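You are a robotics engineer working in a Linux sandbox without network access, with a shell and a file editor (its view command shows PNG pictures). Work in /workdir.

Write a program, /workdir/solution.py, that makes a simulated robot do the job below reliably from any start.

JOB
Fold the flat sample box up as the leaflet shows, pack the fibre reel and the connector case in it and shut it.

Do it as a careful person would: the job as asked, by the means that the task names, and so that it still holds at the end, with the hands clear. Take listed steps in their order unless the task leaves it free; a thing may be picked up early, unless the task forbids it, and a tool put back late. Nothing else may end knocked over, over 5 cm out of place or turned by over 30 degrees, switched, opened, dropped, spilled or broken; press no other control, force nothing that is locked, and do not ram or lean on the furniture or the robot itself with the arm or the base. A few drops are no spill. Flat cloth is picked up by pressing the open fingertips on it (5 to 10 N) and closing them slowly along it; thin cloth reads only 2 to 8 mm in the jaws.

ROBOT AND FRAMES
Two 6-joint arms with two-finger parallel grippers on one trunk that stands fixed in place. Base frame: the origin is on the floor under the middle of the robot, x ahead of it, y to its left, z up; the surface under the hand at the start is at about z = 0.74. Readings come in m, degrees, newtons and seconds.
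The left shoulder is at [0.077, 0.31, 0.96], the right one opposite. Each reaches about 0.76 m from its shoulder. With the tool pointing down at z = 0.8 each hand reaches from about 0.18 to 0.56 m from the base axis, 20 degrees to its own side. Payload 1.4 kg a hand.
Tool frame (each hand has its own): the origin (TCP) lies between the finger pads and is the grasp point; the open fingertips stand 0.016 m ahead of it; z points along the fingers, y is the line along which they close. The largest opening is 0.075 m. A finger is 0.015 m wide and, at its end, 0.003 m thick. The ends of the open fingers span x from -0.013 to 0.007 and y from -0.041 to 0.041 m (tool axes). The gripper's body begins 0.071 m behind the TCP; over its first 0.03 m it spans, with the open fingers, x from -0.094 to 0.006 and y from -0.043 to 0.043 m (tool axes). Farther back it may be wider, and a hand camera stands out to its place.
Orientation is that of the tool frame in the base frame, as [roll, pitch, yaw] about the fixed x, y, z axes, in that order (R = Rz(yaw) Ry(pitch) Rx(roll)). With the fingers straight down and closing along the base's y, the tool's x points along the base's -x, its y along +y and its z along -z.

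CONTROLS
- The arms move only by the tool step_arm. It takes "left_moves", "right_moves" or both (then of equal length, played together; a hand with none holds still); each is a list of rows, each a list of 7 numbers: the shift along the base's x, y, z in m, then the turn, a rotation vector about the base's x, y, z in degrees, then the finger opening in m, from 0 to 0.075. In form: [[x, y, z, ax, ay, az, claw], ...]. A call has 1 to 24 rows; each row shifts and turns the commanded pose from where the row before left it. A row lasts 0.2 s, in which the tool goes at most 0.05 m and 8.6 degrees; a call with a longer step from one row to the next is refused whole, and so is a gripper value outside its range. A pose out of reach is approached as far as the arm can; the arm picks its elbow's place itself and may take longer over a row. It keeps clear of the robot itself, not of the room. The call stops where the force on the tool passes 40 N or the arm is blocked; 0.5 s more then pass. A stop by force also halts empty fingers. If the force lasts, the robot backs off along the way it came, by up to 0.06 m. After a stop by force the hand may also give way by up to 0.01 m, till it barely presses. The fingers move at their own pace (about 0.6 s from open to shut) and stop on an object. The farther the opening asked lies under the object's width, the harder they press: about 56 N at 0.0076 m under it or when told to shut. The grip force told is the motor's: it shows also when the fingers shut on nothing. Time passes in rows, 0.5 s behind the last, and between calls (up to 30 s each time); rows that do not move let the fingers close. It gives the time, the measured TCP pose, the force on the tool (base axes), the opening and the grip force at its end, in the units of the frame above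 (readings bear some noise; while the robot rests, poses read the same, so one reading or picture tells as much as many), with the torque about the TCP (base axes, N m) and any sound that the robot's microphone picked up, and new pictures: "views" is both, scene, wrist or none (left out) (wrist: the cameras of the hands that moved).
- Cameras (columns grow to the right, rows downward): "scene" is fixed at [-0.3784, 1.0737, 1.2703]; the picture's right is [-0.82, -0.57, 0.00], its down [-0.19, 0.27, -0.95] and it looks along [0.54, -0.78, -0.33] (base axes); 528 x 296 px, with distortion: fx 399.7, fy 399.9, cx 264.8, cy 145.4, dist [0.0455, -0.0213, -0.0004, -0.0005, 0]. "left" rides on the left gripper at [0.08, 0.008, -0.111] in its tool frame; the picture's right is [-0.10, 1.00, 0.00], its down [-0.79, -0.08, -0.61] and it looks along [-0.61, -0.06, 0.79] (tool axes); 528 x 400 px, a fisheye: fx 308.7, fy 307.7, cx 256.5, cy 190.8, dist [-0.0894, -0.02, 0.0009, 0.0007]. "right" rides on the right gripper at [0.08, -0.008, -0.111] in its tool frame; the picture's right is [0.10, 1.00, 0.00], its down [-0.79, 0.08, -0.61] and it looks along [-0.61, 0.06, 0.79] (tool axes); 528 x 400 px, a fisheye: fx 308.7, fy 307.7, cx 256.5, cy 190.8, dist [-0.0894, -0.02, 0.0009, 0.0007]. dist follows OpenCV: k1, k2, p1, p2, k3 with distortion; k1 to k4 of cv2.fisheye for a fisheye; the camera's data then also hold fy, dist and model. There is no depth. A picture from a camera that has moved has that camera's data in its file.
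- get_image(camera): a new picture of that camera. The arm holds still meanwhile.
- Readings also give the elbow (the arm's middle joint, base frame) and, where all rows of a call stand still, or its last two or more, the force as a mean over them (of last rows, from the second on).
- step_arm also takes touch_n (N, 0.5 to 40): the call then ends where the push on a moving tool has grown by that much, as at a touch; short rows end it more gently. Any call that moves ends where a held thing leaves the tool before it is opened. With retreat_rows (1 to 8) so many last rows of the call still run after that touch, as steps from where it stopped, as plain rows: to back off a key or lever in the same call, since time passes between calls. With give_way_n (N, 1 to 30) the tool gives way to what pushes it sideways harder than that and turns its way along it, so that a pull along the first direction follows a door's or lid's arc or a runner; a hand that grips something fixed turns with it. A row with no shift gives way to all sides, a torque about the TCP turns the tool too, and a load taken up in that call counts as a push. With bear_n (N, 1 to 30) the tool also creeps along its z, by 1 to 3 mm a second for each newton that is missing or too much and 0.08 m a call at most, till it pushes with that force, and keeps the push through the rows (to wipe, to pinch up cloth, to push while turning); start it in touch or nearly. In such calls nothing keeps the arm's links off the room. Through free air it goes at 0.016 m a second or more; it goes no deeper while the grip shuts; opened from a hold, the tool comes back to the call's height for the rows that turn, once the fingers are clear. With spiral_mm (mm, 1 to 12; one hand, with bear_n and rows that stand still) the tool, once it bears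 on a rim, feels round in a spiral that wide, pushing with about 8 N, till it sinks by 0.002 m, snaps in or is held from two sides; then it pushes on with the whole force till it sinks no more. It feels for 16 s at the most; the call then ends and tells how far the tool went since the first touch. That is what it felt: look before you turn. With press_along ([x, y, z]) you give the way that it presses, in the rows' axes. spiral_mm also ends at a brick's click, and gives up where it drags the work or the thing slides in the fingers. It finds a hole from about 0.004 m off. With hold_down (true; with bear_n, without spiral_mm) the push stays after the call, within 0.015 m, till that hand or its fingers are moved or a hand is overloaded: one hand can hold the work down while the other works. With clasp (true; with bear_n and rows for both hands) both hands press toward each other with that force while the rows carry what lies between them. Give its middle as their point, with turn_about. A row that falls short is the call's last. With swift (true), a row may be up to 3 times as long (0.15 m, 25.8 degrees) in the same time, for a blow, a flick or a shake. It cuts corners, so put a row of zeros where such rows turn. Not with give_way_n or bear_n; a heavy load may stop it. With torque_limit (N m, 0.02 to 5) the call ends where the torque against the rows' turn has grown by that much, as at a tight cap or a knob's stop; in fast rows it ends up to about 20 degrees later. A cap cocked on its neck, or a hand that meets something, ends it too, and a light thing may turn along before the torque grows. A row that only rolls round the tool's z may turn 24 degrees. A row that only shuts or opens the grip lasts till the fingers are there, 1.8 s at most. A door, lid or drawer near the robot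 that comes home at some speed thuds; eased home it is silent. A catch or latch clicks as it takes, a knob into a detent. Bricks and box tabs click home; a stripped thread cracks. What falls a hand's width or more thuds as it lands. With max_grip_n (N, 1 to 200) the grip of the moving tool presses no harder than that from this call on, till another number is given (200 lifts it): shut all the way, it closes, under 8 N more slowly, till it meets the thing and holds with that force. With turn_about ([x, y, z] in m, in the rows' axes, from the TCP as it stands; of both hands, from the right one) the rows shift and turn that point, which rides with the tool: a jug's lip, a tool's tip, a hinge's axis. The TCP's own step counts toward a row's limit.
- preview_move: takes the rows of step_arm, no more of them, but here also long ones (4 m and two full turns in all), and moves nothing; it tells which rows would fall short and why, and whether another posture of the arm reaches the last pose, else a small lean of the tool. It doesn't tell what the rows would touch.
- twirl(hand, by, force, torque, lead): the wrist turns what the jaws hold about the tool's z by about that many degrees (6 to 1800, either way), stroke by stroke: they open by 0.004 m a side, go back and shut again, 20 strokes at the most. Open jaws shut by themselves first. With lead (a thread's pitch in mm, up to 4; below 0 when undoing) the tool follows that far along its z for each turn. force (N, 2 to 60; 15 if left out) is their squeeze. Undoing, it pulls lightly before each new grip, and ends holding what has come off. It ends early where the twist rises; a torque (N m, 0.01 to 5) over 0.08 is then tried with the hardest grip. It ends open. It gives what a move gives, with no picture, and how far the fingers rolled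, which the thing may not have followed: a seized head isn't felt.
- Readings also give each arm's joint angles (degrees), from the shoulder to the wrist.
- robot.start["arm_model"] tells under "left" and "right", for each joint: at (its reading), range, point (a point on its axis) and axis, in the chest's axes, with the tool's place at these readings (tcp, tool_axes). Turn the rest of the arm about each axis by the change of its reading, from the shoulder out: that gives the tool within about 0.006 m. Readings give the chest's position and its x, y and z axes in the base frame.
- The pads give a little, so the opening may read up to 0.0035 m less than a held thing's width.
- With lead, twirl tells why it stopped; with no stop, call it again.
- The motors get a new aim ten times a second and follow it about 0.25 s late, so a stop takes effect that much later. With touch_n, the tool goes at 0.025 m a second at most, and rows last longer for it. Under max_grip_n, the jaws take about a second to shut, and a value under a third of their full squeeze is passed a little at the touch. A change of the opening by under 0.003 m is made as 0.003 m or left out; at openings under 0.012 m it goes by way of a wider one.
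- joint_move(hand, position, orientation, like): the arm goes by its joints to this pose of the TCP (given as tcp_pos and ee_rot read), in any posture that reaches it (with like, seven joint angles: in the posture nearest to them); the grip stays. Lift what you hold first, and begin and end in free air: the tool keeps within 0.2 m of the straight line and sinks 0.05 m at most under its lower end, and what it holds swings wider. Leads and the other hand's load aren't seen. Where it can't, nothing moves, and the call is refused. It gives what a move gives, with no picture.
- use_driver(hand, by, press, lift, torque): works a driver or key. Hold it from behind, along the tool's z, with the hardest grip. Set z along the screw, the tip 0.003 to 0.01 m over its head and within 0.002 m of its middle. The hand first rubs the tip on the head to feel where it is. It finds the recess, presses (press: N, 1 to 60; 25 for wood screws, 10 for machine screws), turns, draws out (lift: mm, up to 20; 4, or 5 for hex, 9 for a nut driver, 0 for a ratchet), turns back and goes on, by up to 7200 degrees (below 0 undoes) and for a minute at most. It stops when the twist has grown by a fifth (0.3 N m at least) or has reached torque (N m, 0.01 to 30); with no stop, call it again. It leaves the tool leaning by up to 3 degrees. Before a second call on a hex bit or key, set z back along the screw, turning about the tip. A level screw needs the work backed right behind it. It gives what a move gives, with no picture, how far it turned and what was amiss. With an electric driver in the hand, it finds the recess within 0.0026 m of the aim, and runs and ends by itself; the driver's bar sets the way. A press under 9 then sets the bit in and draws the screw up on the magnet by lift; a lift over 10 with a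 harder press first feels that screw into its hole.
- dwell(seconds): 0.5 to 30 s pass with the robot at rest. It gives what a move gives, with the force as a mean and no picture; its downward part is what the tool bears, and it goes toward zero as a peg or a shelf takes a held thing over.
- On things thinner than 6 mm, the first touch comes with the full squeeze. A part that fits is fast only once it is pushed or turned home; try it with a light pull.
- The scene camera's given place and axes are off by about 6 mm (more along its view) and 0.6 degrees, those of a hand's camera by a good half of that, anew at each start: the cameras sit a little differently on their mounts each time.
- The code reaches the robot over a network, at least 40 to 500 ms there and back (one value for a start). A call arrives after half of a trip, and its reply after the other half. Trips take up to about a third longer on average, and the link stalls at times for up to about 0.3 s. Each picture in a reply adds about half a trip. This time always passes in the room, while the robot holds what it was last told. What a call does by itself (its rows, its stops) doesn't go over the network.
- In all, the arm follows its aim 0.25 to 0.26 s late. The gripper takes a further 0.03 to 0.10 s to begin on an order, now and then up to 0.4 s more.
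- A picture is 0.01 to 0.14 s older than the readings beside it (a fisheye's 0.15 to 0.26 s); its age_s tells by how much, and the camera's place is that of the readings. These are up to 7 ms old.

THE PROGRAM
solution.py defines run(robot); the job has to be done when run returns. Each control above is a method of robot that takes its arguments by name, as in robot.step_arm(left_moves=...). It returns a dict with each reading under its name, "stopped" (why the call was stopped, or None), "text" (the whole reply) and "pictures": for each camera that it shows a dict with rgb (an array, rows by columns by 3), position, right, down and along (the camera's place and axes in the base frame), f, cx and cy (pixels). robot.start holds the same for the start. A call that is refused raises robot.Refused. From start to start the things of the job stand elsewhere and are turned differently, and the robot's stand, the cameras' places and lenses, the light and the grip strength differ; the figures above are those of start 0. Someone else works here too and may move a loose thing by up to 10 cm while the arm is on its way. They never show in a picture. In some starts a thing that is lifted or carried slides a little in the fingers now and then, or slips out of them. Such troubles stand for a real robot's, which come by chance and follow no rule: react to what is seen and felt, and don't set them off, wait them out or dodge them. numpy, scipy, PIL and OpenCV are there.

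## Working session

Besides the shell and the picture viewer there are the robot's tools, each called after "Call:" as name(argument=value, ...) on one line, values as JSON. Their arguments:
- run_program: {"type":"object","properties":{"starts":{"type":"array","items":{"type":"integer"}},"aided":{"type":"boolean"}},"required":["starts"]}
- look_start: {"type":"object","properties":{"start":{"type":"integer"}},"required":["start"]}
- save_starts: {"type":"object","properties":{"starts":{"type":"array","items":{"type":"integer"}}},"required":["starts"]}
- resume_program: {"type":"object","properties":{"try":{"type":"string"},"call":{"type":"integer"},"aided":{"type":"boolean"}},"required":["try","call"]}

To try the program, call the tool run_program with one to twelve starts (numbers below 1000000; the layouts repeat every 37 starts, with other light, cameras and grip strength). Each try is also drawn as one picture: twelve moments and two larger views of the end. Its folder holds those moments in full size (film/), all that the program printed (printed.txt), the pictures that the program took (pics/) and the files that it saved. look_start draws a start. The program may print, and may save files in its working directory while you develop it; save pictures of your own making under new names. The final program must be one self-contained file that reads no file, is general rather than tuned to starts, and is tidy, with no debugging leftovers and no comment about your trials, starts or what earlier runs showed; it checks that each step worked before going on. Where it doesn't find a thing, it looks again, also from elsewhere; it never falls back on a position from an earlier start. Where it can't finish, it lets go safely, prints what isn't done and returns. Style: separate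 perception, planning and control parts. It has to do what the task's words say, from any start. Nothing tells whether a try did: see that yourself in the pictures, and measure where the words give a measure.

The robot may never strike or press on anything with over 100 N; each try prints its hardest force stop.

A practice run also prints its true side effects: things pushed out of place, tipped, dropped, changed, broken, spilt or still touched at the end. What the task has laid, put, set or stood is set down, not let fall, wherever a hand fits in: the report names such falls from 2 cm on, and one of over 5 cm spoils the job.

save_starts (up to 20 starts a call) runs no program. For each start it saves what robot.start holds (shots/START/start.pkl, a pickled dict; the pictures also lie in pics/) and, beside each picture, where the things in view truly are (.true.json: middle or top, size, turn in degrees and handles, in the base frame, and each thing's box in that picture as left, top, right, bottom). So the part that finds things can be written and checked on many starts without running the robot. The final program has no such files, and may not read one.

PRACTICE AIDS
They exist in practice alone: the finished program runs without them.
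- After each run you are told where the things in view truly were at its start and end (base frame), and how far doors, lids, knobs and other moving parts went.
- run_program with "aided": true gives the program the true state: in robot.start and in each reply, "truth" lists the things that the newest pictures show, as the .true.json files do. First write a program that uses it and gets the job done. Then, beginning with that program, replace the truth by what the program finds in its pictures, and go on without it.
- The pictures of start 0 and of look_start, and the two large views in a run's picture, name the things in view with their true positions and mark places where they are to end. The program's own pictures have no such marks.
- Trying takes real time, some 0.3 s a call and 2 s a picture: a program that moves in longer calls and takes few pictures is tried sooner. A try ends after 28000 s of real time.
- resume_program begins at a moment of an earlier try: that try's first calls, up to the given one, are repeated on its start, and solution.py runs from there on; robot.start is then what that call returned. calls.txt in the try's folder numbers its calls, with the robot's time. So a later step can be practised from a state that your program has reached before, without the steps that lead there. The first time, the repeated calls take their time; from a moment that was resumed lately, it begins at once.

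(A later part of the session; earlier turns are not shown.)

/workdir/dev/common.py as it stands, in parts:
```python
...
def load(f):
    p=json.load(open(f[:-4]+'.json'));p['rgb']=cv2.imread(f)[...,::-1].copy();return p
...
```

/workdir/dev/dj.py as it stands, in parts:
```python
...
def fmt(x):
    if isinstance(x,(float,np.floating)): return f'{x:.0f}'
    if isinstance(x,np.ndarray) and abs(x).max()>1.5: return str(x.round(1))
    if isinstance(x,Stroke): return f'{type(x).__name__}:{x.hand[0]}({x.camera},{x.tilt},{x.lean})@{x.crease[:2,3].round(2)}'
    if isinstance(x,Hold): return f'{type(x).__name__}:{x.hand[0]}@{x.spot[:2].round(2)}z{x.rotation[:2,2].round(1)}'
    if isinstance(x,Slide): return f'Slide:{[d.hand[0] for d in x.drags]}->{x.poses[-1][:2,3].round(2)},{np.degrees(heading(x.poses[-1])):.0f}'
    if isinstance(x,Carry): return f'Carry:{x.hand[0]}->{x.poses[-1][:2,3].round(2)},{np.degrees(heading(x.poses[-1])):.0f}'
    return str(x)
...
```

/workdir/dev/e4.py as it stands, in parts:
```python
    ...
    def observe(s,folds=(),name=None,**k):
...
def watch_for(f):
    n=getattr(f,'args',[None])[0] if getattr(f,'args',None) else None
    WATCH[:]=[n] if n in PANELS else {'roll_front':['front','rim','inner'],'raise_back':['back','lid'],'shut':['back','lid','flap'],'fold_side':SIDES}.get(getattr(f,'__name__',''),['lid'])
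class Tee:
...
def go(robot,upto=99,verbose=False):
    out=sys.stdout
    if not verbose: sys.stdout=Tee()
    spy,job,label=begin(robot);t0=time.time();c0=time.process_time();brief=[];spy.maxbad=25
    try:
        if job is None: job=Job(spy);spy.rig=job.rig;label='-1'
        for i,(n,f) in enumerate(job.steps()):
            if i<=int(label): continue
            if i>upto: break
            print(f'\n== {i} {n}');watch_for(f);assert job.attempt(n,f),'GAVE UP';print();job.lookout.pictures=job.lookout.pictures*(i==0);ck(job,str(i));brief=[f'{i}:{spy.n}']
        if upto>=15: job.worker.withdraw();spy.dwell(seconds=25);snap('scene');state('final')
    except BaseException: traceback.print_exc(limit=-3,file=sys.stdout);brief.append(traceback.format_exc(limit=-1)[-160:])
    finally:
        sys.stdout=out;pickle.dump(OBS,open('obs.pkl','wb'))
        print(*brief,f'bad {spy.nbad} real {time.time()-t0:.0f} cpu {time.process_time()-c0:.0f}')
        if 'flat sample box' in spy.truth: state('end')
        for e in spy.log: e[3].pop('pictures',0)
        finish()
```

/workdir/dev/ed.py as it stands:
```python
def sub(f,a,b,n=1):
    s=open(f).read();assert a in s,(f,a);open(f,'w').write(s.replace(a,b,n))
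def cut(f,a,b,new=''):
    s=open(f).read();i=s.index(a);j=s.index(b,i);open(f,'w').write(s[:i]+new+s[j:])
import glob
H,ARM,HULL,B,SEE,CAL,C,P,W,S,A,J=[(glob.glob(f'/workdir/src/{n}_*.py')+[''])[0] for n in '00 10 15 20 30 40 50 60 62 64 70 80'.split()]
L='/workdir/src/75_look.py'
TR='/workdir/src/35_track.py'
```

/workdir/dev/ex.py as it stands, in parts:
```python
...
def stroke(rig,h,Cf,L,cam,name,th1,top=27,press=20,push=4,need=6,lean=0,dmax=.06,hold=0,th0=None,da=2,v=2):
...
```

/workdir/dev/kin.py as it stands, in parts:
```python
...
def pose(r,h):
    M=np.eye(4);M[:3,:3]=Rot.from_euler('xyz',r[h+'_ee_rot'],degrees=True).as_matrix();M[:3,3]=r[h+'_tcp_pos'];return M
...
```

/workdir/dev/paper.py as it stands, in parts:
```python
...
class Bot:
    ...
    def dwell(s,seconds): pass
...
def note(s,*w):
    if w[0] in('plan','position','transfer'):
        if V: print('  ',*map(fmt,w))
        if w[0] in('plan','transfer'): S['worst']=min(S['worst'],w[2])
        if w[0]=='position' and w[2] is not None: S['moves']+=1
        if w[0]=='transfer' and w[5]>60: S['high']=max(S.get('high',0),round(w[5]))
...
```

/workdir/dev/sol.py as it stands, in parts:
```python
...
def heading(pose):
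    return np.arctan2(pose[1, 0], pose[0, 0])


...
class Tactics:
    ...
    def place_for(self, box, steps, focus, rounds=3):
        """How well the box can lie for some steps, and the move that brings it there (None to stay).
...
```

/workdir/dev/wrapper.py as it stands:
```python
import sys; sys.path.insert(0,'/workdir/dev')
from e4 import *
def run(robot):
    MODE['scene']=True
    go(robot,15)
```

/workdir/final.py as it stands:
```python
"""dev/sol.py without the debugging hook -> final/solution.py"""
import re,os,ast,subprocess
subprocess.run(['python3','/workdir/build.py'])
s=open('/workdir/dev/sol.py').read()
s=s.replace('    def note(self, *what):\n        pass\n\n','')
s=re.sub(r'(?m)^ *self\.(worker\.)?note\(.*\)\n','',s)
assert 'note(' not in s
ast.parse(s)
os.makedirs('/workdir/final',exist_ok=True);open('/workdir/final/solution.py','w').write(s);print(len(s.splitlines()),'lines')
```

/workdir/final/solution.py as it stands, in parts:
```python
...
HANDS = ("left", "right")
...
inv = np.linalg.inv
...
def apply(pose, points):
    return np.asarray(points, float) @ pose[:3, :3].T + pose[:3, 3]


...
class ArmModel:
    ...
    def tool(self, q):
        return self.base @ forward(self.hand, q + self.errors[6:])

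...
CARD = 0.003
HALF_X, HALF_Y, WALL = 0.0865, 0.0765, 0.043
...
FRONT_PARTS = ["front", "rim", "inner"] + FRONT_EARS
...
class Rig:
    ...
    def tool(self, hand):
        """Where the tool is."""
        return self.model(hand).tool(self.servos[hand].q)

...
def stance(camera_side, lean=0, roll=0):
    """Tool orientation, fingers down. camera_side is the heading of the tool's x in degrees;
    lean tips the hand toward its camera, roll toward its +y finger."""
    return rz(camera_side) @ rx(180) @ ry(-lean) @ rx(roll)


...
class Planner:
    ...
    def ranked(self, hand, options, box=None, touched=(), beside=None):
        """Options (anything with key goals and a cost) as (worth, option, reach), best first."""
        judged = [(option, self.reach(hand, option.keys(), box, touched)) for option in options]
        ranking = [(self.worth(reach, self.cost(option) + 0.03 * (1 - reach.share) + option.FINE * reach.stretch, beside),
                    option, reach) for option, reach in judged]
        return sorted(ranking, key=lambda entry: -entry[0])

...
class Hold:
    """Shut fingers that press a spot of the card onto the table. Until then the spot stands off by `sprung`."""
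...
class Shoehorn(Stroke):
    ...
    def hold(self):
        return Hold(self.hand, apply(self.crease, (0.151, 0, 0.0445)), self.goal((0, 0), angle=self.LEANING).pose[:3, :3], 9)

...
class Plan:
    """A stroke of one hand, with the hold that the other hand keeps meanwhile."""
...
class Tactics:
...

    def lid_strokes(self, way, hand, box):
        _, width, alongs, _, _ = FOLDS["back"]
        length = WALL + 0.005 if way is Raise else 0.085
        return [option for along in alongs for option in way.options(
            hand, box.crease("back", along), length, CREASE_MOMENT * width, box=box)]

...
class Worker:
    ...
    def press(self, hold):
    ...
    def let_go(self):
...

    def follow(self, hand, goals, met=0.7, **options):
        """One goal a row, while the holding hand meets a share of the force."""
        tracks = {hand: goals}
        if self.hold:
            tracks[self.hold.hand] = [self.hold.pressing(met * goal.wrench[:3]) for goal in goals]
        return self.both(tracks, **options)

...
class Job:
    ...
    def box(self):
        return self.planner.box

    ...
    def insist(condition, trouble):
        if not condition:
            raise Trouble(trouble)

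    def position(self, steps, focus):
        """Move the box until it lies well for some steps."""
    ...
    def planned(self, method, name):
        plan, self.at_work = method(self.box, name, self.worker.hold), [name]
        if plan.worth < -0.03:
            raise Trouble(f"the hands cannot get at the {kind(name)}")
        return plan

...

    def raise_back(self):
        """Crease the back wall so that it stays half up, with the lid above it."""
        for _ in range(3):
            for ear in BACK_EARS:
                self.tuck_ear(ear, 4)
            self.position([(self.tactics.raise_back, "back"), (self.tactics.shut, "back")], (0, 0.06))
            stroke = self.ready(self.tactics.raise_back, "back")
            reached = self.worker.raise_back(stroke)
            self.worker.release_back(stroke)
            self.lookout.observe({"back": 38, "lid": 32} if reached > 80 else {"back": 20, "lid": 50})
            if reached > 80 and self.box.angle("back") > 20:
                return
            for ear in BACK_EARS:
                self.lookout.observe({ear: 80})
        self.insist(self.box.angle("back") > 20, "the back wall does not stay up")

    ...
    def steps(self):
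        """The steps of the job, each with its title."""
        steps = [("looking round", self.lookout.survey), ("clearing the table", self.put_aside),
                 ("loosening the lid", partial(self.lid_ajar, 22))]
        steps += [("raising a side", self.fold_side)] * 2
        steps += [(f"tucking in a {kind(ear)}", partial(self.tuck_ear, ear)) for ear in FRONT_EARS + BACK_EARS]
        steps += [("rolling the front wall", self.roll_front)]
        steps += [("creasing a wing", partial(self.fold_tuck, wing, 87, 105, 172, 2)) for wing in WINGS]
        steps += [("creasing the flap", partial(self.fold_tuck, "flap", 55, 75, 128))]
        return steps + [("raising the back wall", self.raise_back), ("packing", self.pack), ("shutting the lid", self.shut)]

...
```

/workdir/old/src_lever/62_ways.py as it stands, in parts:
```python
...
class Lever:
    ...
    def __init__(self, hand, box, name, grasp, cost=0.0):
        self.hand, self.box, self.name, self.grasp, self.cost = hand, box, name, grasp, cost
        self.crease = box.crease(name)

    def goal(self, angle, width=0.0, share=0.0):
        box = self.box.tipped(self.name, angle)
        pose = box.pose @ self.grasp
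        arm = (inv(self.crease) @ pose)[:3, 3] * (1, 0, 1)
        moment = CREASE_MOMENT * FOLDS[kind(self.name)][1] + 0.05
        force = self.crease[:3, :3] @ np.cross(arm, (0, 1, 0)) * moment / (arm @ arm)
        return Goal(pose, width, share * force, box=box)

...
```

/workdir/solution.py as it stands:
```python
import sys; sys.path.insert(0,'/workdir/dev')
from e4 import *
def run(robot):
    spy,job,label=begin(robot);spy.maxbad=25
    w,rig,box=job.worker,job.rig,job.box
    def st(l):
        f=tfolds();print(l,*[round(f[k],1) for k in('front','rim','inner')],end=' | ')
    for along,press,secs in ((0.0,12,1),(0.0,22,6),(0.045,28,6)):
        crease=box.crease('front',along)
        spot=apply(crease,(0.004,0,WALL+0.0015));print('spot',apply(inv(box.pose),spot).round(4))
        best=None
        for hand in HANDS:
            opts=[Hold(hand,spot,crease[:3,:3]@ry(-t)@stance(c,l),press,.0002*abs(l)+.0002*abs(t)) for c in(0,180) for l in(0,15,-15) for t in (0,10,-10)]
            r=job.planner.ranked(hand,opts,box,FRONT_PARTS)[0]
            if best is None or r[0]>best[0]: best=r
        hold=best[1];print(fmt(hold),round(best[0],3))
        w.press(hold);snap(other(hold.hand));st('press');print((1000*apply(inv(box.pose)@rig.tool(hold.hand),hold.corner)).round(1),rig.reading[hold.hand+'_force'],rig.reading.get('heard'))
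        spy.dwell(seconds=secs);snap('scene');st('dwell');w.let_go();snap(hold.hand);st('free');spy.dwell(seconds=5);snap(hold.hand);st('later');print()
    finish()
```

Call:
resume_program(try="096_start23", call=423, aided=true)

```text
start 23: the program ran to its end; ended at 1094 s after 33 calls; force stops 0; side effects: none; picture: runs/099_start23/film.png
truly, at the start (base frame, m): flat sample box middle [0.432, 0.203, 0.741], turned 8.0 degrees; fibre reel middle [0.351, -0.161, 0.753], turned -125.0 degrees; flat sample box inside top [0.432, 0.205, 0.743], turned 8.0 degrees; connector case middle [0.518, -0.162, 0.752], turned 74.0 degrees; flat sample box left side middle [0.325, 0.189, 0.741], turned to 0.0 degrees (shut 90.0, open 0.0); flat sample box left back ear middle [0.312, 0.286, 0.741], turned to 0.0 degrees (shut 90.0, open 0.0); flat sample box left front ear middle [0.338, 0.089, 0.741], turned to -0.0 degrees (shut 90.0, open 0.0); flat sample box back wall middle [0.419, 0.301, 0.741], turned to -0.0 degrees (shut 90.0, open 0.0); flat sample box front wall middle [0.445, 0.106, 0.741], turned to -0.0 degrees (shut 90.0, open 0.0); flat sample box wall top middle [0.448, 0.081, 0.741], turned to -0.0 degrees (shut 90.0, open 0.0); flat sample box left lid wing middle [0.309, 0.383, 0.741], turned to 0.0 degrees (shut 90.0, open 0.0); flat sample box inner wall middle [0.452, 0.057, 0.741], turned to 0.0 degrees (shut 90.0, open 0.0); flat sample box lid middle [0.407, 0.393, 0.741], turned to 0.0 degrees (shut 90.0, open 0.0); flat sample box right side middle [0.539, 0.217, 0.741], turned to 0.0 degrees (shut 90.0, open 0.0); flat sample box right back ear middle [0.526, 0.314, 0.741], turned to 0.0 degrees (shut 90.0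, open 0.0); flat sample box right front ear middle [0.552, 0.118, 0.741], turned to -0.0 degrees (shut 90.0, open 0.0)
truly, at the end (base frame, m): flat sample box middle [0.371, 0.075, 0.742], turned 0.0 degrees; fibre reel middle [0.278, -0.435, 0.753], turned -125.0 degrees; flat sample box inside top [0.371, 0.077, 0.743], turned 0.0 degrees; connector case middle [0.382, -0.435, 0.752], turned 0.0 degrees; flat sample box wall top middle [0.371, 0.001, 0.785], turned to 90.2 degrees (shut 90.0, open 0.0); flat sample box inner wall middle [0.371, 0.005, 0.763], turned to 88.9 degrees (shut 90.0, open 0.0); flat sample box front wall middle [0.371, -0.002, 0.763], turned to 89.3 degrees (shut 90.0, open 0.0); flat sample box right side middle [0.458, 0.075, 0.763], turned to 90.6 degrees (shut 90.0, open 0.0); flat sample box left side middle [0.285, 0.075, 0.763], turned to 90.1 degrees (shut 90.0, open 0.0); flat sample box right back ear middle [0.433, 0.146, 0.763], turned to 95.3 degrees (shut 90.0, open 0.0); flat sample box left back ear middle [0.309, 0.146, 0.763], turned to 95.0 degrees (shut 90.0, open 0.0); flat sample box back wall middle [0.372, 0.173, 0.742], turned to -0.0 degrees (shut 90.0, open 0.0); flat sample box lid middle [0.372, 0.263, 0.764], turned to 18.0 degrees (shut 90.0, open 0.0); flat sample box right lid wing middle [0.47, 0.265, 0.764], turned to 0.0 degrees (shut 90.0, open 0.0); flat sample box left lid wing middle [0.273, 0.266, 0.764], turned to 0.1 degrees (shut 90.0, open 0.0); leaflet middle [0.687, 0.179, 0.873], turned -81.0 degrees
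truly, parts that move: flat sample box left side turns from 90 (shut) to 0 (open) degrees: 0 at the start, 0 to 90.1 on the way, 90.1 at the end; flat sample box left back ear turns from 90 (shut) to 0 (open) degrees: 0 at the start, 0 to 95 on the way, 95 at the end; flat sample box left front ear turns from 90 (shut) to 0 (open) degrees: -0 at the start, -0 to 89.6 on the way, 89.5 at the end; flat sample box back wall turns from 90 (shut) to 0 (open) degrees: -0 at the start, -0 to -0 on the way, -0 at the end; flat sample box front wall turns from 90 (shut) to 0 (open) degrees: -0 at the start, -0 to 90.6 on the way, 89.3 at the end; flat sample box wall top turns from 90 (shut) to 0 (open) degrees: -0 at the start, -0 to 90.2 on the way, 90.2 at the end; flat sample box left lid wing turns from 90 (shut) to 0 (open) degrees: 0 at the start, 0 to 0.1 on the way, 0.1 at the end; flat sample box inner wall turns from 90 (shut) to 0 (open) degrees: 0 at the start, 0 to 98.9 on the way, 88.9 at the end
resumed 096_start23/ck_9.pkl
spot [ 0.     -0.0725  0.046 ]
Hold:l@[0.38 0.  ]z[ 0. -0.] 0.015
press 89.6 83.6 95.4 | [ -0.6 -72.3  46. ] [-0.7, 0.4, 15.6] None
dwell 89.7 84.3 94.7 | free 89.3 84.5 94.5 | later 89.3 84.5 94.5 | 
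spot [ 0.     -0.0725  0.046 ]
Hold:l@[0.38 0.  ]z[ 0. -0.] 0.006
press 90.6 89.5 89.5 | [  0.2 -69.5  44.8] [1.8, -2.5, 19.4] None
dwell 90.6 89.5 89.5 | free 89.3 89.5 89.5 | later 89.3 89.5 89.5 | 
spot [ 0.045  -0.0725  0.046 ]
Hold:l@[0.42 0.  ]z[ 0. -0.] -0.001
press 90.2 90.1 88.9 | [ 41.1 -72.1  44.8] [0.8, -1.2, 17.5] None
dwell 90.2 90.1 88.9 | free 89.3 90.2 88.9 | later 89.3 90.2 88.9 |
```

```bash
cd /workdir; sed -n '/^class Plan:/,/^class /p' src/64_steps.py src/60_plan.py | head -20; sed -n '/    def square(/,/^$/p' src/64_steps.py; sed -n '/    def worth(self, box, steps/,/^$/p' src/64_steps.py;  sed -n '/    def place_for(/,/    def moves\|    def slide/p' src/64_steps.py | head -50; grep -n "def rolled" -A10 src/20_box.py; grep -n "latched" src/*.py; grep -n "def resembles" -A3 src/*.py; sed -n '/    def cost(self, option/,/^$/p' src/60_plan.py
```

```text
class Plan:
    """A stroke of one hand, with the hold that the other hand keeps meanwhile."""

    def __init__(self, worth=-1.0, stroke=None, hold=None):
        self.worth, self.stroke, self.hold = worth, stroke, hold
        self.rock = self.horn = None

    def spring(self, box):
        """Tell the holds on the lid how far it stands off the table until they press it."""
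        for hold in (self.rock, self.hold):
            local = apply(inv(box.rocked().pose @ box.motions["lid"]), hold.spot) if hold else (0, 0)
            if local[1] > LID_Y:
                hold.sprung = box.on("lid", *local[:2]) - hold.spot
        return self


class Tactics:
    def square(self, box, name, present=None):
        """A grip on a wall that sets it upright."""
        ranking = [self.carries(hand, Carry.options(hand, box, name, [box.pose]), box)[0] for hand in HANDS]
        return Plan(*max(ranking, key=lambda entry: entry[0])[:2])

    def worth(self, box, steps, enough):
        """The worth of the poorest of some steps (planning method, panel), if it is above `enough`."""
        least = 1.0
        for method, name in steps:
            least = min(least, method(box, name).worth)
            if least <= enough:
                break
        return least

    def place_for(self, box, steps, focus, rounds=3):
        """How well the box can lie for some steps, and the move that brings it there (None to stay).
        Where no near place will do, it may take a second move, and at last go without any margin."""
        best, yaw = (self.worth(box, steps, -1) + 0.003 + min(0, self.room_for(box) - 0.01), None), heading(box.pose)

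        def effort(pose):
            x, y, _ = apply(pose, (*focus, 0))
            return (0.01 * norm(pose[:3, 3] - box.pose[:3, 3]) + 0.02 * np.hypot(x - 0.38, 0.5 * (y - 0.02))
                    + 0.005 * abs(np.sin(heading(pose))) + 0.002 * (not self.walls(box) and abs(wrap(heading(pose) - yaw)) > 0.02))

        for far, margin, enough, unless in ((False, 0.012, GOOD, 1), (True, 0.012, 0.004, -0.002), (True, -0.002, 0.004, -0.012))[:rounds]:
            if best[0] > unless:
                break
            turns, detours = range(-7, 9) if far else range(-3, 4), 6
            yaws = [np.pi * (round(yaw / np.pi) + each / 8) for each in turns]
            if not self.walls(box):
                yaws = [yaw] + [each for each in yaws if abs(each - yaw) > 0.15]
            poses = [self.off_leaflet(box, on_table(x, y, each) @ frame((-focus[0], -focus[1], 0)))
                     for each in yaws for x in np.arange(0.26, 0.52, 0.03) for y in np.arange(-0.26 if far else -0.12, 0.24, 0.07)]
            stops = [pose for pose in poses if far and self.room_for(box.at(pose)) > margin]
            for pose in sorted(stops if far else poses, key=effort):
                if best[0] > enough - effort(pose):
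                    break
                room = self.room_for(box.at(pose))
                loss = effort(pose) + 0.3 * max(0, 0.03 - room)
                worth = self.worth(box.at(pose), steps, best[0] + loss) - loss if room > margin else -1
                if worth > max(best[0], -loss if far else -1):
                    ease, move = self.mover(box, pose, margin)
                    if far and ease < 0 and detours:
                        (ease, move), detours = self.detour(box, pose, stops, margin), detours - 1
                    best = max(best, (min(worth, ease + 0.004), move), key=lambda entry: entry[0])
        return best

    def transfer(self, box, item, targets):
        """The best way to bring an item to one of some (pose, cost) targets."""
        planner, ranking = self.planner, []
        for hand in HANDS:
            grasps = [Transfer(hand, item, grasp, item.pose, cost) for grasp, cost in Transfer.grasps(item)]
            grasps = [entry[1] for entry in planner.ranked(hand, grasps, box, [item.name])[:8] if entry[0] > -0.03]
            options = [Transfer(hand, item, each.grasp, target, each.cost + cost) for each in grasps for target, cost in targets]
            ranking += planner.ranked(hand, options, box, [item.name])
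        best, tried = Plan(-0.05), []
        vias = [None] + [box.point(*(0.17 * rz(angle)[:2, 0]), 0) for angle in range(0, 360, 45)]
        for worth, move, _ in sorted(ranking, key=lambda entry: -entry[0]):
            rotation = (move.target @ move.grasp)[:3, :3]
            if worth > best.worth + 0.004 and len(tried) < 10 and all(norm(rotation - each) > 0.5 for each in tried):
                tried.append(rotation)
                for via in vias:
                    cost, way = self.carrying_way(box, move, via, worth - best.worth - 0.001)
                    if way:
122:    def rolled(self):
123-        return self.angle("front") > 75 and self.angle("rim") + self.angle("inner") > 160
124-
125-    def point(self, x, y, z=CARD):
126-        return apply(self.pose, (x, y, z))
127-
128-    def crease(self, name, along=0):
129-        """Frame on a crease: x across the parent panel, y along the crease, z out of the parent."""
130-        parent, point, axis, _ = PANELS[name]
131-        local = frame(point + along * abs(np.array(axis)), np.array([cross(axis, UP), axis, UP]).T)
132-        return self.pose @ self.motions[parent] @ local
src/35_track.py:117:    def __init__(self, before, expected, worked, rocked, latched):
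src/35_track.py:129:        self.spreads = np.array([12, 12, 5, *{**spreads, **dict.fromkeys(latched, 1)}.values()], float)
src/75_look.py:8:        self.pictures, self.latched, self.unseen = [], {}, None
src/75_look.py:115:        planner.box = planner.box.at(planner.box.pose if pose is None else pose).folded({**self.latched, **folds})
src/75_look.py:116:        tracker = Tracker(before, planner.box, self.unseen[1], rocked, self.latched)
src/80_job.py:150:        self.planner.box, self.lookout.latched = self.box.folded(rolled), rolled
src/62_ways.py:112:    def resembles(self, option):
src/62_ways.py-113-        return type(option) is type(self) and (option.hand, option.camera, option.lean) == (self.hand, self.camera, self.lean)
src/62_ways.py-114-
src/62_ways.py-115-    def rotation(self, angle):
    def cost(self, option):
        """An option costs more if one like it has been tried in this step, evidently in vain."""
        return option.cost + 0.003 * sum(stroke.resembles(option) for stroke in self.tried)
```

```bash
cd /workdir; python3 - <<'E'
import sys; sys.path.insert(0,'dev')
from ed import *
sub(S,'''    def lid_strokes(self, way, hand, box):''','''    def level(self, box, name, present=None):
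        """A press on the top of the rolled wall, with the ends of the fingers lying across it."""
        creases = [box.crease(name, along) for along in (0, -0.025, 0.025)]
        ranking = [self.planner.ranked(hand, [
            Hold(hand, apply(crease, (0.005, 0, WALL + CARD / 2)), crease[:3, :3] @ stance(camera, 0, roll), 24, 0.0002 * abs(roll))
            for crease, camera, roll in product(creases, (0, 180), (0, 15, -15))], box, FRONT_PARTS)[0] for hand in HANDS]
        return Plan(*max(ranking, key=lambda entry: entry[0])[:2])

    def lid_strokes(self, way, hand, box):''')
sub(A,'''    def follow(self, hand, goals''','''    def press_home(self, hold):
        """Press on a spot for a moment. Returns how far the fingertips sank below it."""
        self.press(hold)
        self.rig.robot.dwell(seconds=1)
        sunk = hold.spot[2] - apply(self.rig.tool(hold.hand), hold.corner)[2]
        self.let_go()
        return sunk

    def follow(self, hand, goals''')
sub(J,'''    def raise_back(self):''','''    def level_front(self):
        """Press the rolled wall down, so that its tabs go all the way in and its top is level."""
        self.position([(self.tactics.level, "front")], (0, -0.06))
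        sunk = self.worker.press_home(self.planned(self.tactics.level, "front").stroke)
        self.worker.note("sunk", 10000 * sunk)
        self.lookout.latched = {"inner": 89, "rim": 90, "front": 89}
        self.lookout.observe(name="front")
        self.insist(sunk < 0.008, "the fingers slip off the front wall")

    def raise_back(self):''')
sub(J,'''[("rolling the front wall", self.roll_front)]''','''[("rolling the front wall", self.roll_front), ("pressing its tabs home", self.level_front)]''')
E
python3 final.py; python3 dev/lint.py | grep -v "unused var"; sed -i 's/upto>=15/upto>=16/' dev/e4.py; sed -i 's/go(robot,15)/go(robot,16)/' dev/wrapper.py; sed -i "s/'roll_front':\['front','rim','inner'\],/&'level_front':['front','rim','inner'],/" dev/e4.py; cp dev/wrapper.py solution.py; grep -n "roll\|steps" dev/paper.py | head
```

```text
3331 lines
unused attrs []
['print(f"Trouble in {title}: {trouble}.")', 'print("Not done: " + ", ".join(title for title, _ in steps) + "." if steps else "The box is folded, packed and shut.")']
99:    for i,(name,f) in enumerate(job.steps()):
120:def table(job,steps,focus,yaws=None,xs=np.arange(.29,.53,.03),ys=(-.12,-.05,.02,.09,.16,.23),mover=True):
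128:                row.append(f'r{1000*r:.0f}' if r<.012 else '/'.join(f'{max(-99,1000*m(c,n).worth):.0f}' for m,n in steps)+(f'|{max(-99,1000*t.mover(b,p,.012)[0]):.0f}' if mover else ''))
```

```bash
cd /workdir; sed -n 1,118p dev/paper.py | cut -c1-190 | grep -n "def \|class " | head -30; (timeout 500 python3 dev/paper.py -v 9 | grep -v "^fit" | cut -c1-220 | tail -32)
```

```text
9:def layout(n):
22:class Bot:
23:    def __init__(s,st): s.start=st
24:    def dwell(s,seconds): pass
26:class Pic:
29:def play(s,tracks,carrying=False,**o):
50:def dn(s,item):
56:def look(s,h):
59:class FT:
60:    def __init__(s,before,expected,*a): s.box=expected;s.doubts={n:1 for n in CREASES}
61:    def fit(s,p): return s
62:    def quality(s,n=None): return 1
68:def tr(s,m,*a):
73:def note(s,*w):
85:def make(n):
96:def one(n,upto=99):
   position 18 None
   plan front 15 Roll:l(-90,14,15)@[0.45 0.03] Hold:r@[ 0.39 -0.08]z[0.3 0.3] None
== 10 pressing its tabs home
   position 8 Carry:l->[0.38 0.1 ],180
   plan front 11 Hold:l@[0.36 0.17]z[-0.  0.] None None
== 11 creasing a wing
   position 11 Carry:l->[0.44 0.15],180
   plan ('wing', 1) 12 Pinch:r(-90,35,17)@[ 0.36 -0.07] None None
   position 11 None
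   plan ('wing', 1) 8 Sweep:r(-90,33,0)@[ 0.36 -0.08] Hold:l@[ 0.41 -0.01]z[-0.1 -0.4] None
== 12 creasing a wing
   position 9 Carry:l->[0.45 0.13],135
   plan ('wing', -1) 13 Pinch:r(90,45,17)@[ 0.35 -0.08] None None
   position 12 None
   plan ('wing', -1) 9 Sweep:r(90,33,0)@[ 0.36 -0.07] Hold:l@[ 0.35 -0.  ]z[ 0.3 -0.3] None
== 13 creasing the flap
   position 16 None
   plan flap 13 Pinch:r(90,35,0)@[ 0.3  -0.08] None None
   position 13 Carry:l->[0.38 0.26],180
   plan flap 16 Sweep:r(90,33,18)@[ 0.38 -0.  ] Hold:l@[0.38 0.07]z[ 0.1 -0.1] None
== 14 raising the back wall
   position 2 Carry:l->[0.38 0.08],180
   plan back 4 Raise:r(90,45,0)@[0.42 0.  ] Hold:l@[0.38 0.1 ]z[ 0.1 -0.4] None
== 15 packing
   position 6 Carry:l->[0.41 0.02],112
   transfer case 12 right [380.4   7.8] 60
   position 8 Carry:l->[0.41 0.02],-113
   transfer reel 13 right [383.2  31.1] 60
== 16 shutting the lid
   position 7 Carry:l->[0.38 0.05],-180
   plan back 7 Shut:r(90,45,0)@[ 0.38 -0.03] Hold:l@[0.38 0.12]z[-0.  -0.6] None
9: 0.51,0.18,168 e0.30 L0.66,-0.03 | 4:m 5:m 6:m 8:m 10:m 11:m 12:m 13:m 14:m4 15:mm 16:m | 484c 1001s cpu96 high60
```

```bash
cd /workdir; python3 - <<'E'
import sys; sys.path.insert(0,'/workdir/dev')
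from e4 import *
print(GOOD)
for f in sorted(glob.glob('runs/096_start*/ck_9.pkl')):
    n,t,l,r,job,T=pickle.load(open(f,'rb'))
    b=job.box;p=job.tactics.level(b,'front')
    w,m=job.tactics.place_for(b,[(job.tactics.level,'front')],(0,-.06))
    print(f[5:16],b.pose[:2,3].round(2),round(np.degrees(heading(b.pose))),round(1000*p.worth),fmt(p.stroke),round(1000*w),fmt(m))
E
```

```text
0.012
096_start17 [0.35 0.02] 1 8 Hold:r@[ 0.32 -0.05]z[-0. -0.] 11 None
096_start22 [ 0.44 -0.05] 0 5 Hold:r@[ 0.42 -0.12]z[-0. -0.] 8 Carry:r->[ 0.35 -0.06],-0
096_start23 [0.38 0.08] 0 5 Hold:l@[0.35 0.01]z[ 0. -0.] 9 Carry:l->[ 0.35 -0.06],0
096_start24 [ 0.38 -0.04] -180 5 Hold:l@[0.36 0.03]z[0. 0.] 9 Carry:l->[0.32 0.03],-180
096_start26 [0.38 0.08] 0 4 Hold:l@[0.35 0.01]z[ 0. -0.] 11 Carry:l->[0.32 0.22],-0
096_start27 [ 0.41 -0.04] 157 3 Hold:l@[0.41 0.04]z[-0.  0.] 8 Carry:l->[0.38 0.17],180
096_start28 [0.44 0.02] -180 5 Hold:l@[0.41 0.09]z[0. 0.] 9 Carry:l->[0.32 0.03],-180
096_start30 [ 0.41 -0.04] 157 3 Hold:l@[0.42 0.04]z[ 0. -0.] 10 Carry:l->[0.35 0.1 ],180
096_start32 [0.38 0.02] 1 6 Hold:r@[ 0.35 -0.05]z[-0. -0.] 9 None
096_start33 [ 0.38 -0.05] 180 5 Hold:l@[0.36 0.02]z[ 0. -0.] 9 Carry:l->[0.32 0.03],180
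096_start34 [0.44 0.01] 179 4 Hold:l@[0.42 0.09]z[ 0. -0.] 9 Carry:l->[0.35 0.1 ],180
```

```bash
cd /workdir; python3 - <<'E'
import sys; sys.path.insert(0,'dev')
from ed import *
sub(S,'''        creases = [box.crease(name, along) for along in (0, -0.025, 0.025)]
        ranking = [self.planner.ranked(hand, [
            Hold(hand, apply(crease, (0.005, 0, WALL + CARD / 2)), crease[:3, :3] @ stance(camera, 0, roll), 24, 0.0002 * abs(roll))
            for crease, camera, roll in product(creases, (0, 180), (0, 15, -15))], box, FRONT_PARTS)[0] for hand in HANDS]
''','''        crease = box.crease(name)
        spots = [apply(crease, (0.005, along, WALL + CARD / 2)) for along in (0, -0.025, 0.025)]

        def presses(hand):
            return [Hold(hand, spot, crease[:3, :3] @ stance(camera, 0, roll), 24, 0.0002 * abs(roll) - 0.008)
                    for spot, camera, roll in product(spots, (0, 180), (0, 15, -15))]

        ranking = [self.planner.ranked(hand, presses(hand), box, FRONT_PARTS)[0] for hand in HANDS]
''')
E
python3 final.py; python3 dev/lint.py | grep -v "unused var"; python3 - <<'E'
import sys; sys.path.insert(0,'/workdir/dev')
from e4 import *
for f in sorted(glob.glob('runs/096_start*/ck_9.pkl')):
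    n,t,l,r,job,T=pickle.load(open(f,'rb'))
    b=job.box;p=job.tactics.level(b,'front')
    w,m=job.tactics.place_for(b,[(job.tactics.level,'front')],(0,-.06))
    print(f[5:16],round(1000*p.worth),fmt(p.stroke),apply(inv(b.pose),p.stroke.spot).round(4),round(1000*w),fmt(m))
E
cp final/solution.py solution.py; mkdir -p old/bk/src_100; cp src/*.py old/bk/src_100
```

```text
3335 lines
unused attrs []
['print(f"Trouble in {title}: {trouble}.")', 'print("Not done: " + ", ".join(title for title, _ in steps) + "." if steps else "The box is folded, packed and shut.")']
096_start17 16 Hold:r@[ 0.32 -0.05]z[-0. -0.] [-0.025  -0.0715  0.046 ] 19 None
096_start22 13 Hold:r@[ 0.42 -0.12]z[-0. -0.] [-0.025  -0.0715  0.046 ] 16 None
096_start23 13 Hold:l@[0.35 0.01]z[ 0. -0.] [-0.025  -0.0715  0.046 ] 16 None
096_start24 13 Hold:l@[0.36 0.03]z[0. 0.] [ 0.025  -0.0715  0.046 ] 16 None
096_start26 12 Hold:l@[0.35 0.01]z[ 0. -0.] [-0.025  -0.0715  0.046 ] 15 None
096_start27 11 Hold:l@[0.41 0.04]z[-0.  0.] [ 0.025  -0.0715  0.046 ] 14 None
096_start28 13 Hold:l@[0.41 0.09]z[0. 0.] [ 0.025  -0.0715  0.046 ] 16 None
096_start30 11 Hold:l@[0.42 0.04]z[ 0. -0.] [ 0.025  -0.0715  0.046 ] 14 None
096_start32 14 Hold:r@[ 0.35 -0.05]z[-0. -0.] [-0.025  -0.0715  0.046 ] 17 None
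096_start33 13 Hold:l@[0.36 0.02]z[ 0. -0.] [ 0.025  -0.0715  0.046 ] 16 None
096_start34 12 Hold:l@[0.42 0.09]z[ 0. -0.] [ 0.025  -0.0715  0.046 ] 15 None
```

Call:
run_program(starts=[75,78,80,82,85,87,89,90,91,94,96,97])

```text
start 75: the program ran to its end; ended at 1710 s after 701 calls; force stops 1, the hardest at 40 N; side effects: none; picture: runs/100_start75/film.png
truly, at the start (base frame, m): flat sample box middle [0.434, 0.067, 0.741], turned -3.0 degrees; fibre reel middle [0.481, -0.137, 0.753], turned -35.0 degrees; flat sample box inside top [0.435, 0.068, 0.743], turned -3.0 degrees; connector case middle [0.465, -0.249, 0.752], turned 51.0 degrees; flat sample box left side middle [0.326, 0.072, 0.741], turned to 0.0 degrees (shut 90.0, open 0.0); flat sample box left back ear middle [0.332, 0.17, 0.741], turned to 0.0 degrees (shut 90.0, open 0.0); flat sample box back wall middle [0.44, 0.165, 0.741], turned to -0.0 degrees (shut 90.0, open 0.0); flat sample box left front ear middle [0.321, -0.028, 0.741], turned to -0.0 degrees (shut 90.0, open 0.0); flat sample box left lid wing middle [0.347, 0.266, 0.741], turned to 0.0 degrees (shut 90.0, open 0.0); flat sample box front wall middle [0.429, -0.032, 0.741], turned to -0.0 degrees (shut 90.0, open 0.0); flat sample box inner wall middle [0.427, -0.081, 0.741], turned to 0.0 degrees (shut 90.0, open 0.0); flat sample box lid middle [0.445, 0.258, 0.741], turned to 0.0 degrees (shut 90.0, open 0.0); flat sample box wall top middle [0.428, -0.056, 0.741], turned to -0.0 degrees (shut 90.0, open 0.0); flat sample box right side middle [0.542, 0.061, 0.741], turned to 0.0 degrees (shut 90.0, open 0.0); flat sample box right back ear middle [0.547, 0.158, 0.741], turned to 0.0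 degrees (shut 90.0, open 0.0); flat sample box right front ear middle [0.537, -0.039, 0.741], turned to -0.0 degrees (shut 90.0, open 0.0)
truly, at the end (base frame, m): flat sample box inside top [0.393, -0.046, 0.743], turned -1.0 degrees; flat sample box wall top middle [0.391, -0.121, 0.785], turned to 85.9 degrees (shut 90.0, open 0.0); flat sample box front wall middle [0.391, -0.124, 0.763], turned to 89.3 degrees (shut 90.0, open 0.0); flat sample box inner wall middle [0.391, -0.117, 0.764], turned to 93.1 degrees (shut 90.0, open 0.0); flat sample box lid flap middle [0.391, -0.113, 0.765], turned to 87.1 degrees (shut 90.0, open 0.0); flat sample box left side middle [0.307, -0.045, 0.763], turned to 90.9 degrees (shut 90.0, open 0.0); flat sample box lid middle [0.393, -0.041, 0.783], turned to 92.7 degrees (shut 90.0, open 0.0); flat sample box left lid wing middle [0.313, -0.042, 0.767], turned to 97.5 degrees (shut 90.0, open 0.0); flat sample box back wall middle [0.395, 0.03, 0.763], turned to 88.2 degrees (shut 90.0, open 0.0); flat sample box right side middle [0.479, -0.05, 0.763], turned to 91.6 degrees (shut 90.0, open 0.0)
truly, parts that move: flat sample box left side turns from 90 (shut) to 0 (open) degrees: 0 at the start, 0 to 159.9 on the way, 90.9 at the end; flat sample box left back ear turns from 90 (shut) to 0 (open) degrees: 0 at the start, -76.2 to 172 on the way, 98.1 at the end; flat sample box back wall turns from 90 (shut) to 0 (open) degrees: -0 at the start, -3.6 to 91.1 on the way, 88.2 at the end; flat sample box left front ear turns from 90 (shut) to 0 (open) degrees: -0 at the start, -76.3 to 163.1 on the way, 89.6 at the end; flat sample box left lid wing turns from 90 (shut) to 0 (open) degrees: 0 at the start, 0 to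 172 on the way, 97.5 at the end; flat sample box front wall turns from 90 (shut) to 0 (open) degrees: -0 at the start, -0.4 to 90.6 on the way, 89.3 at the end; flat sample box inner wall turns from 90 (shut) to 0 (open) degrees: 0 at the start, 0 to 109.3 on the way, 93.1 at the end; flat sample box lid turns from 90 (shut) to 0 (open) degrees: 0 at the start, 0 to 92.7 on the way, 92.7 at the end
The box is folded, packed and shut.

start 78: the program ran to its end; ended at 1852 s after 741 calls; force stops 0; side effects: none; picture: runs/100_start78/film.png
truly, at the start (base frame, m): flat sample box middle [0.47, 0.18, 0.741], turned -160.0 degrees; fibre reel middle [0.541, -0.356, 0.753], turned -136.0 degrees; flat sample box inside top [0.47, 0.178, 0.743], turned -160.0 degrees; connector case middle [0.535, -0.167, 0.752], turned -164.0 degrees; flat sample box right side middle [0.368, 0.142, 0.741], turned to 0.0 degrees (shut 90.0, open 0.0); flat sample box right front ear middle [0.334, 0.237, 0.741], turned to -0.0 degrees (shut 90.0, open 0.0); flat sample box right back ear middle [0.402, 0.051, 0.741], turned to 0.0 degrees (shut 90.0, open 0.0); flat sample box front wall middle [0.436, 0.272, 0.741], turned to -0.0 degrees (shut 90.0, open 0.0); flat sample box wall top middle [0.427, 0.295, 0.741], turned to -0.0 degrees (shut 90.0, open 0.0); flat sample box inner wall middle [0.419, 0.318, 0.741], turned to 0.0 degrees (shut 90.0, open 0.0); flat sample box back wall middle [0.503, 0.087, 0.741], turned to -0.0 degrees (shut 90.0, open 0.0); flat sample box right lid wing middle [0.444, -0.036, 0.741], turned to 0.0 degrees (shut 90.0, open 0.0); flat sample box lid middle [0.535, 0.0, 0.741], turned to 0.0 degrees (shut 90.0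, open 0.0); flat sample box left side middle [0.571, 0.217, 0.741], turned to 0.0 degrees (shut 90.0, open 0.0); flat sample box left front ear middle [0.536, 0.311, 0.741], turned to -0.0 degrees (shut 90.0, open 0.0); flat sample box left back ear middle [0.604, 0.125, 0.741], turned to 0.0 degrees (shut 90.0, open 0.0)
truly, at the end (base frame, m): flat sample box middle [0.405, -0.016, 0.741], turned 180.0 degrees; fibre reel middle [0.405, 0.008, 0.756], turned 104.0 degrees; flat sample box inside top [0.405, -0.017, 0.743], turned 180.0 degrees; connector case middle [0.412, -0.052, 0.755], turned 177.0 degrees; flat sample box right back ear middle [0.344, -0.088, 0.762], turned to 90.6 degrees (shut 90.0, open 0.0); flat sample box back wall middle [0.405, -0.093, 0.763], turned to 87.1 degrees (shut 90.0, open 0.0); flat sample box wall top middle [0.405, 0.058, 0.785], turned to 88.7 degrees (shut 90.0, open 0.0); flat sample box left back ear middle [0.467, -0.089, 0.763], turned to 89.4 degrees (shut 90.0, open 0.0); flat sample box front wall middle [0.405, 0.061, 0.763], turned to 89.3 degrees (shut 90.0, open 0.0); flat sample box inner wall middle [0.405, 0.054, 0.764], turned to 90.3 degrees (shut 90.0, open 0.0); flat sample box lid flap middle [0.405, 0.05, 0.768], turned to 86.9 degrees (shut 90.0, open 0.0); flat sample box right lid wing middle [0.325, -0.02, 0.769], turned to 96.4 degrees (shut 90.0, open 0.0); flat sample box lid middle [0.405, -0.023, 0.785], turned to 92.5 degrees (shut 90.0, open 0.0); flat sample box right side middle [0.319, -0.015, 0.763], turned to 91.5 degrees (shut 90.0, open 0.0); flat sample box left lid wing middle [0.485, -0.02, 0.769], turned to 97.3 degrees (shut 90.0, open 0.0)
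truly, parts that move: flat sample box right side turns from 90 (shut) to 0 (open) degrees: 0 at the start, 0 to 159.5 on the way, 91.5 at the end; flat sample box right front ear turns from 90 (shut) to 0 (open) degrees: -0 at the start, -75.1 to 172 on the way, 89.6 at the end; flat sample box right back ear turns from 90 (shut) to 0 (open) degrees: 0 at the start, -75 to 172 on the way, 90.6 at the end; flat sample box front wall turns from 90 (shut) to 0 (open) degrees: -0 at the start, -0.6 to 90.9 on the way, 89.3 at the end; flat sample box wall top turns from 90 (shut) to 0 (open) degrees: -0 at the start, -0.1 to 97.8 on the way, 88.7 at the end; flat sample box inner wall turns from 90 (shut) to 0 (open) degrees: 0 at the start, 0 to 99.6 on the way, 90.3 at the end; flat sample box back wall turns from 90 (shut) to 0 (open) degrees: -0 at the start, -3.2 to 90.7 on the way, 87.1 at the end; flat sample box right lid wing turns from 90 (shut) to 0 (open) degrees: 0 at the start, 0 to 169.4 on the way, 96.4 at the end
The box is folded, packed and shut.

start 80: the program ran to its end; ended at 1845 s after 704 calls; force stops 0; side effects: none; picture: runs/100_start80/film.png
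truly, at the start (base frame, m): flat sample box middle [0.424, 0.292, 0.741], turned -171.0 degrees; fibre reel middle [0.384, -0.272, 0.753], turned -32.0 degrees; flat sample box inside top [0.425, 0.29, 0.743], turned -171.0 degrees; connector case middle [0.349, -0.132, 0.752], turned 103.0 degrees; flat sample box right lid wing middle [0.358, 0.085, 0.741], turned to 0.0 degrees (shut 90.0, open 0.0); flat sample box right side middle [0.318, 0.275, 0.741], turned to 0.0 degrees (shut 90.0, open 0.0); flat sample box lid flap middle [0.468, 0.015, 0.741], turned to 0.0 degrees (shut 90.0, open 0.0); flat sample box right back ear middle [0.333, 0.178, 0.741], turned to 0.0 degrees (shut 90.0, open 0.0); flat sample box right front ear middle [0.302, 0.374, 0.741], turned to -0.0 degrees (shut 90.0, open 0.0); flat sample box back wall middle [0.44, 0.195, 0.741], turned to -0.0 degrees (shut 90.0, open 0.0); flat sample box lid middle [0.454, 0.103, 0.741], turned to 0.0 degrees (shut 90.0, open 0.0); flat sample box front wall middle [0.409, 0.389, 0.741], turned to -0.0 degrees (shut 90.0, open 0.0); flat sample box wall top middle [0.405, 0.413, 0.741], turned to -0.0 degrees (shut 90.0, open 0.0); flat sample box inner wall middle [0.401, 0.437, 0.741], turned to 0.0 degrees (shut 90.0, open 0.0); flat sample box left side middle [0.531, 0.308, 0.741], turned to 0.0 degrees (shut 90.0, open 0.0); flat sample box left back ear middle [0.546, 0.212, 0.741], turned to 0.0 degrees (shut 90.0, open 0.0)
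truly, at the end (base frame, m): flat sample box middle [0.371, 0.052, 0.741], turned -180.0 degrees; fibre reel middle [0.331, 0.047, 0.756], turned 89.0 degrees; flat sample box inside top [0.371, 0.05, 0.743], turned -180.0 degrees; connector case middle [0.404, 0.047, 0.755], turned 90.0 degrees; flat sample box wall top middle [0.371, 0.125, 0.785], turned to 86.7 degrees (shut 90.0, open 0.0); flat sample box front wall middle [0.371, 0.128, 0.763], turned to 89.3 degrees (shut 90.0, open 0.0); flat sample box inner wall middle [0.371, 0.121, 0.764], turned to 92.4 degrees (shut 90.0, open 0.0); flat sample box lid flap middle [0.371, 0.117, 0.765], turned to 86.4 degrees (shut 90.0, open 0.0); flat sample box right side middle [0.285, 0.051, 0.763], turned to 91.8 degrees (shut 90.0, open 0.0); flat sample box right lid wing middle [0.291, 0.047, 0.767], turned to 97.5 degrees (shut 90.0, open 0.0); flat sample box lid middle [0.371, 0.045, 0.783], turned to 93.3 degrees (shut 90.0, open 0.0); flat sample box back wall middle [0.371, -0.026, 0.763], turned to 87.6 degrees (shut 90.0, open 0.0); flat sample box right back ear middle [0.309, -0.02, 0.762], turned to 93.9 degrees (shut 90.0, open 0.0); flat sample box left lid wing middle [0.45, 0.047, 0.767], turned to 98.3 degrees (shut 90.0, open 0.0); flat sample box left side middle [0.457, 0.052, 0.763], turned to 90.1 degrees (shut 90.0, open 0.0); flat sample box left back ear middle [0.433, -0.02, 0.763], turned to 93.2 degrees (shut 90.0, open 0.0)
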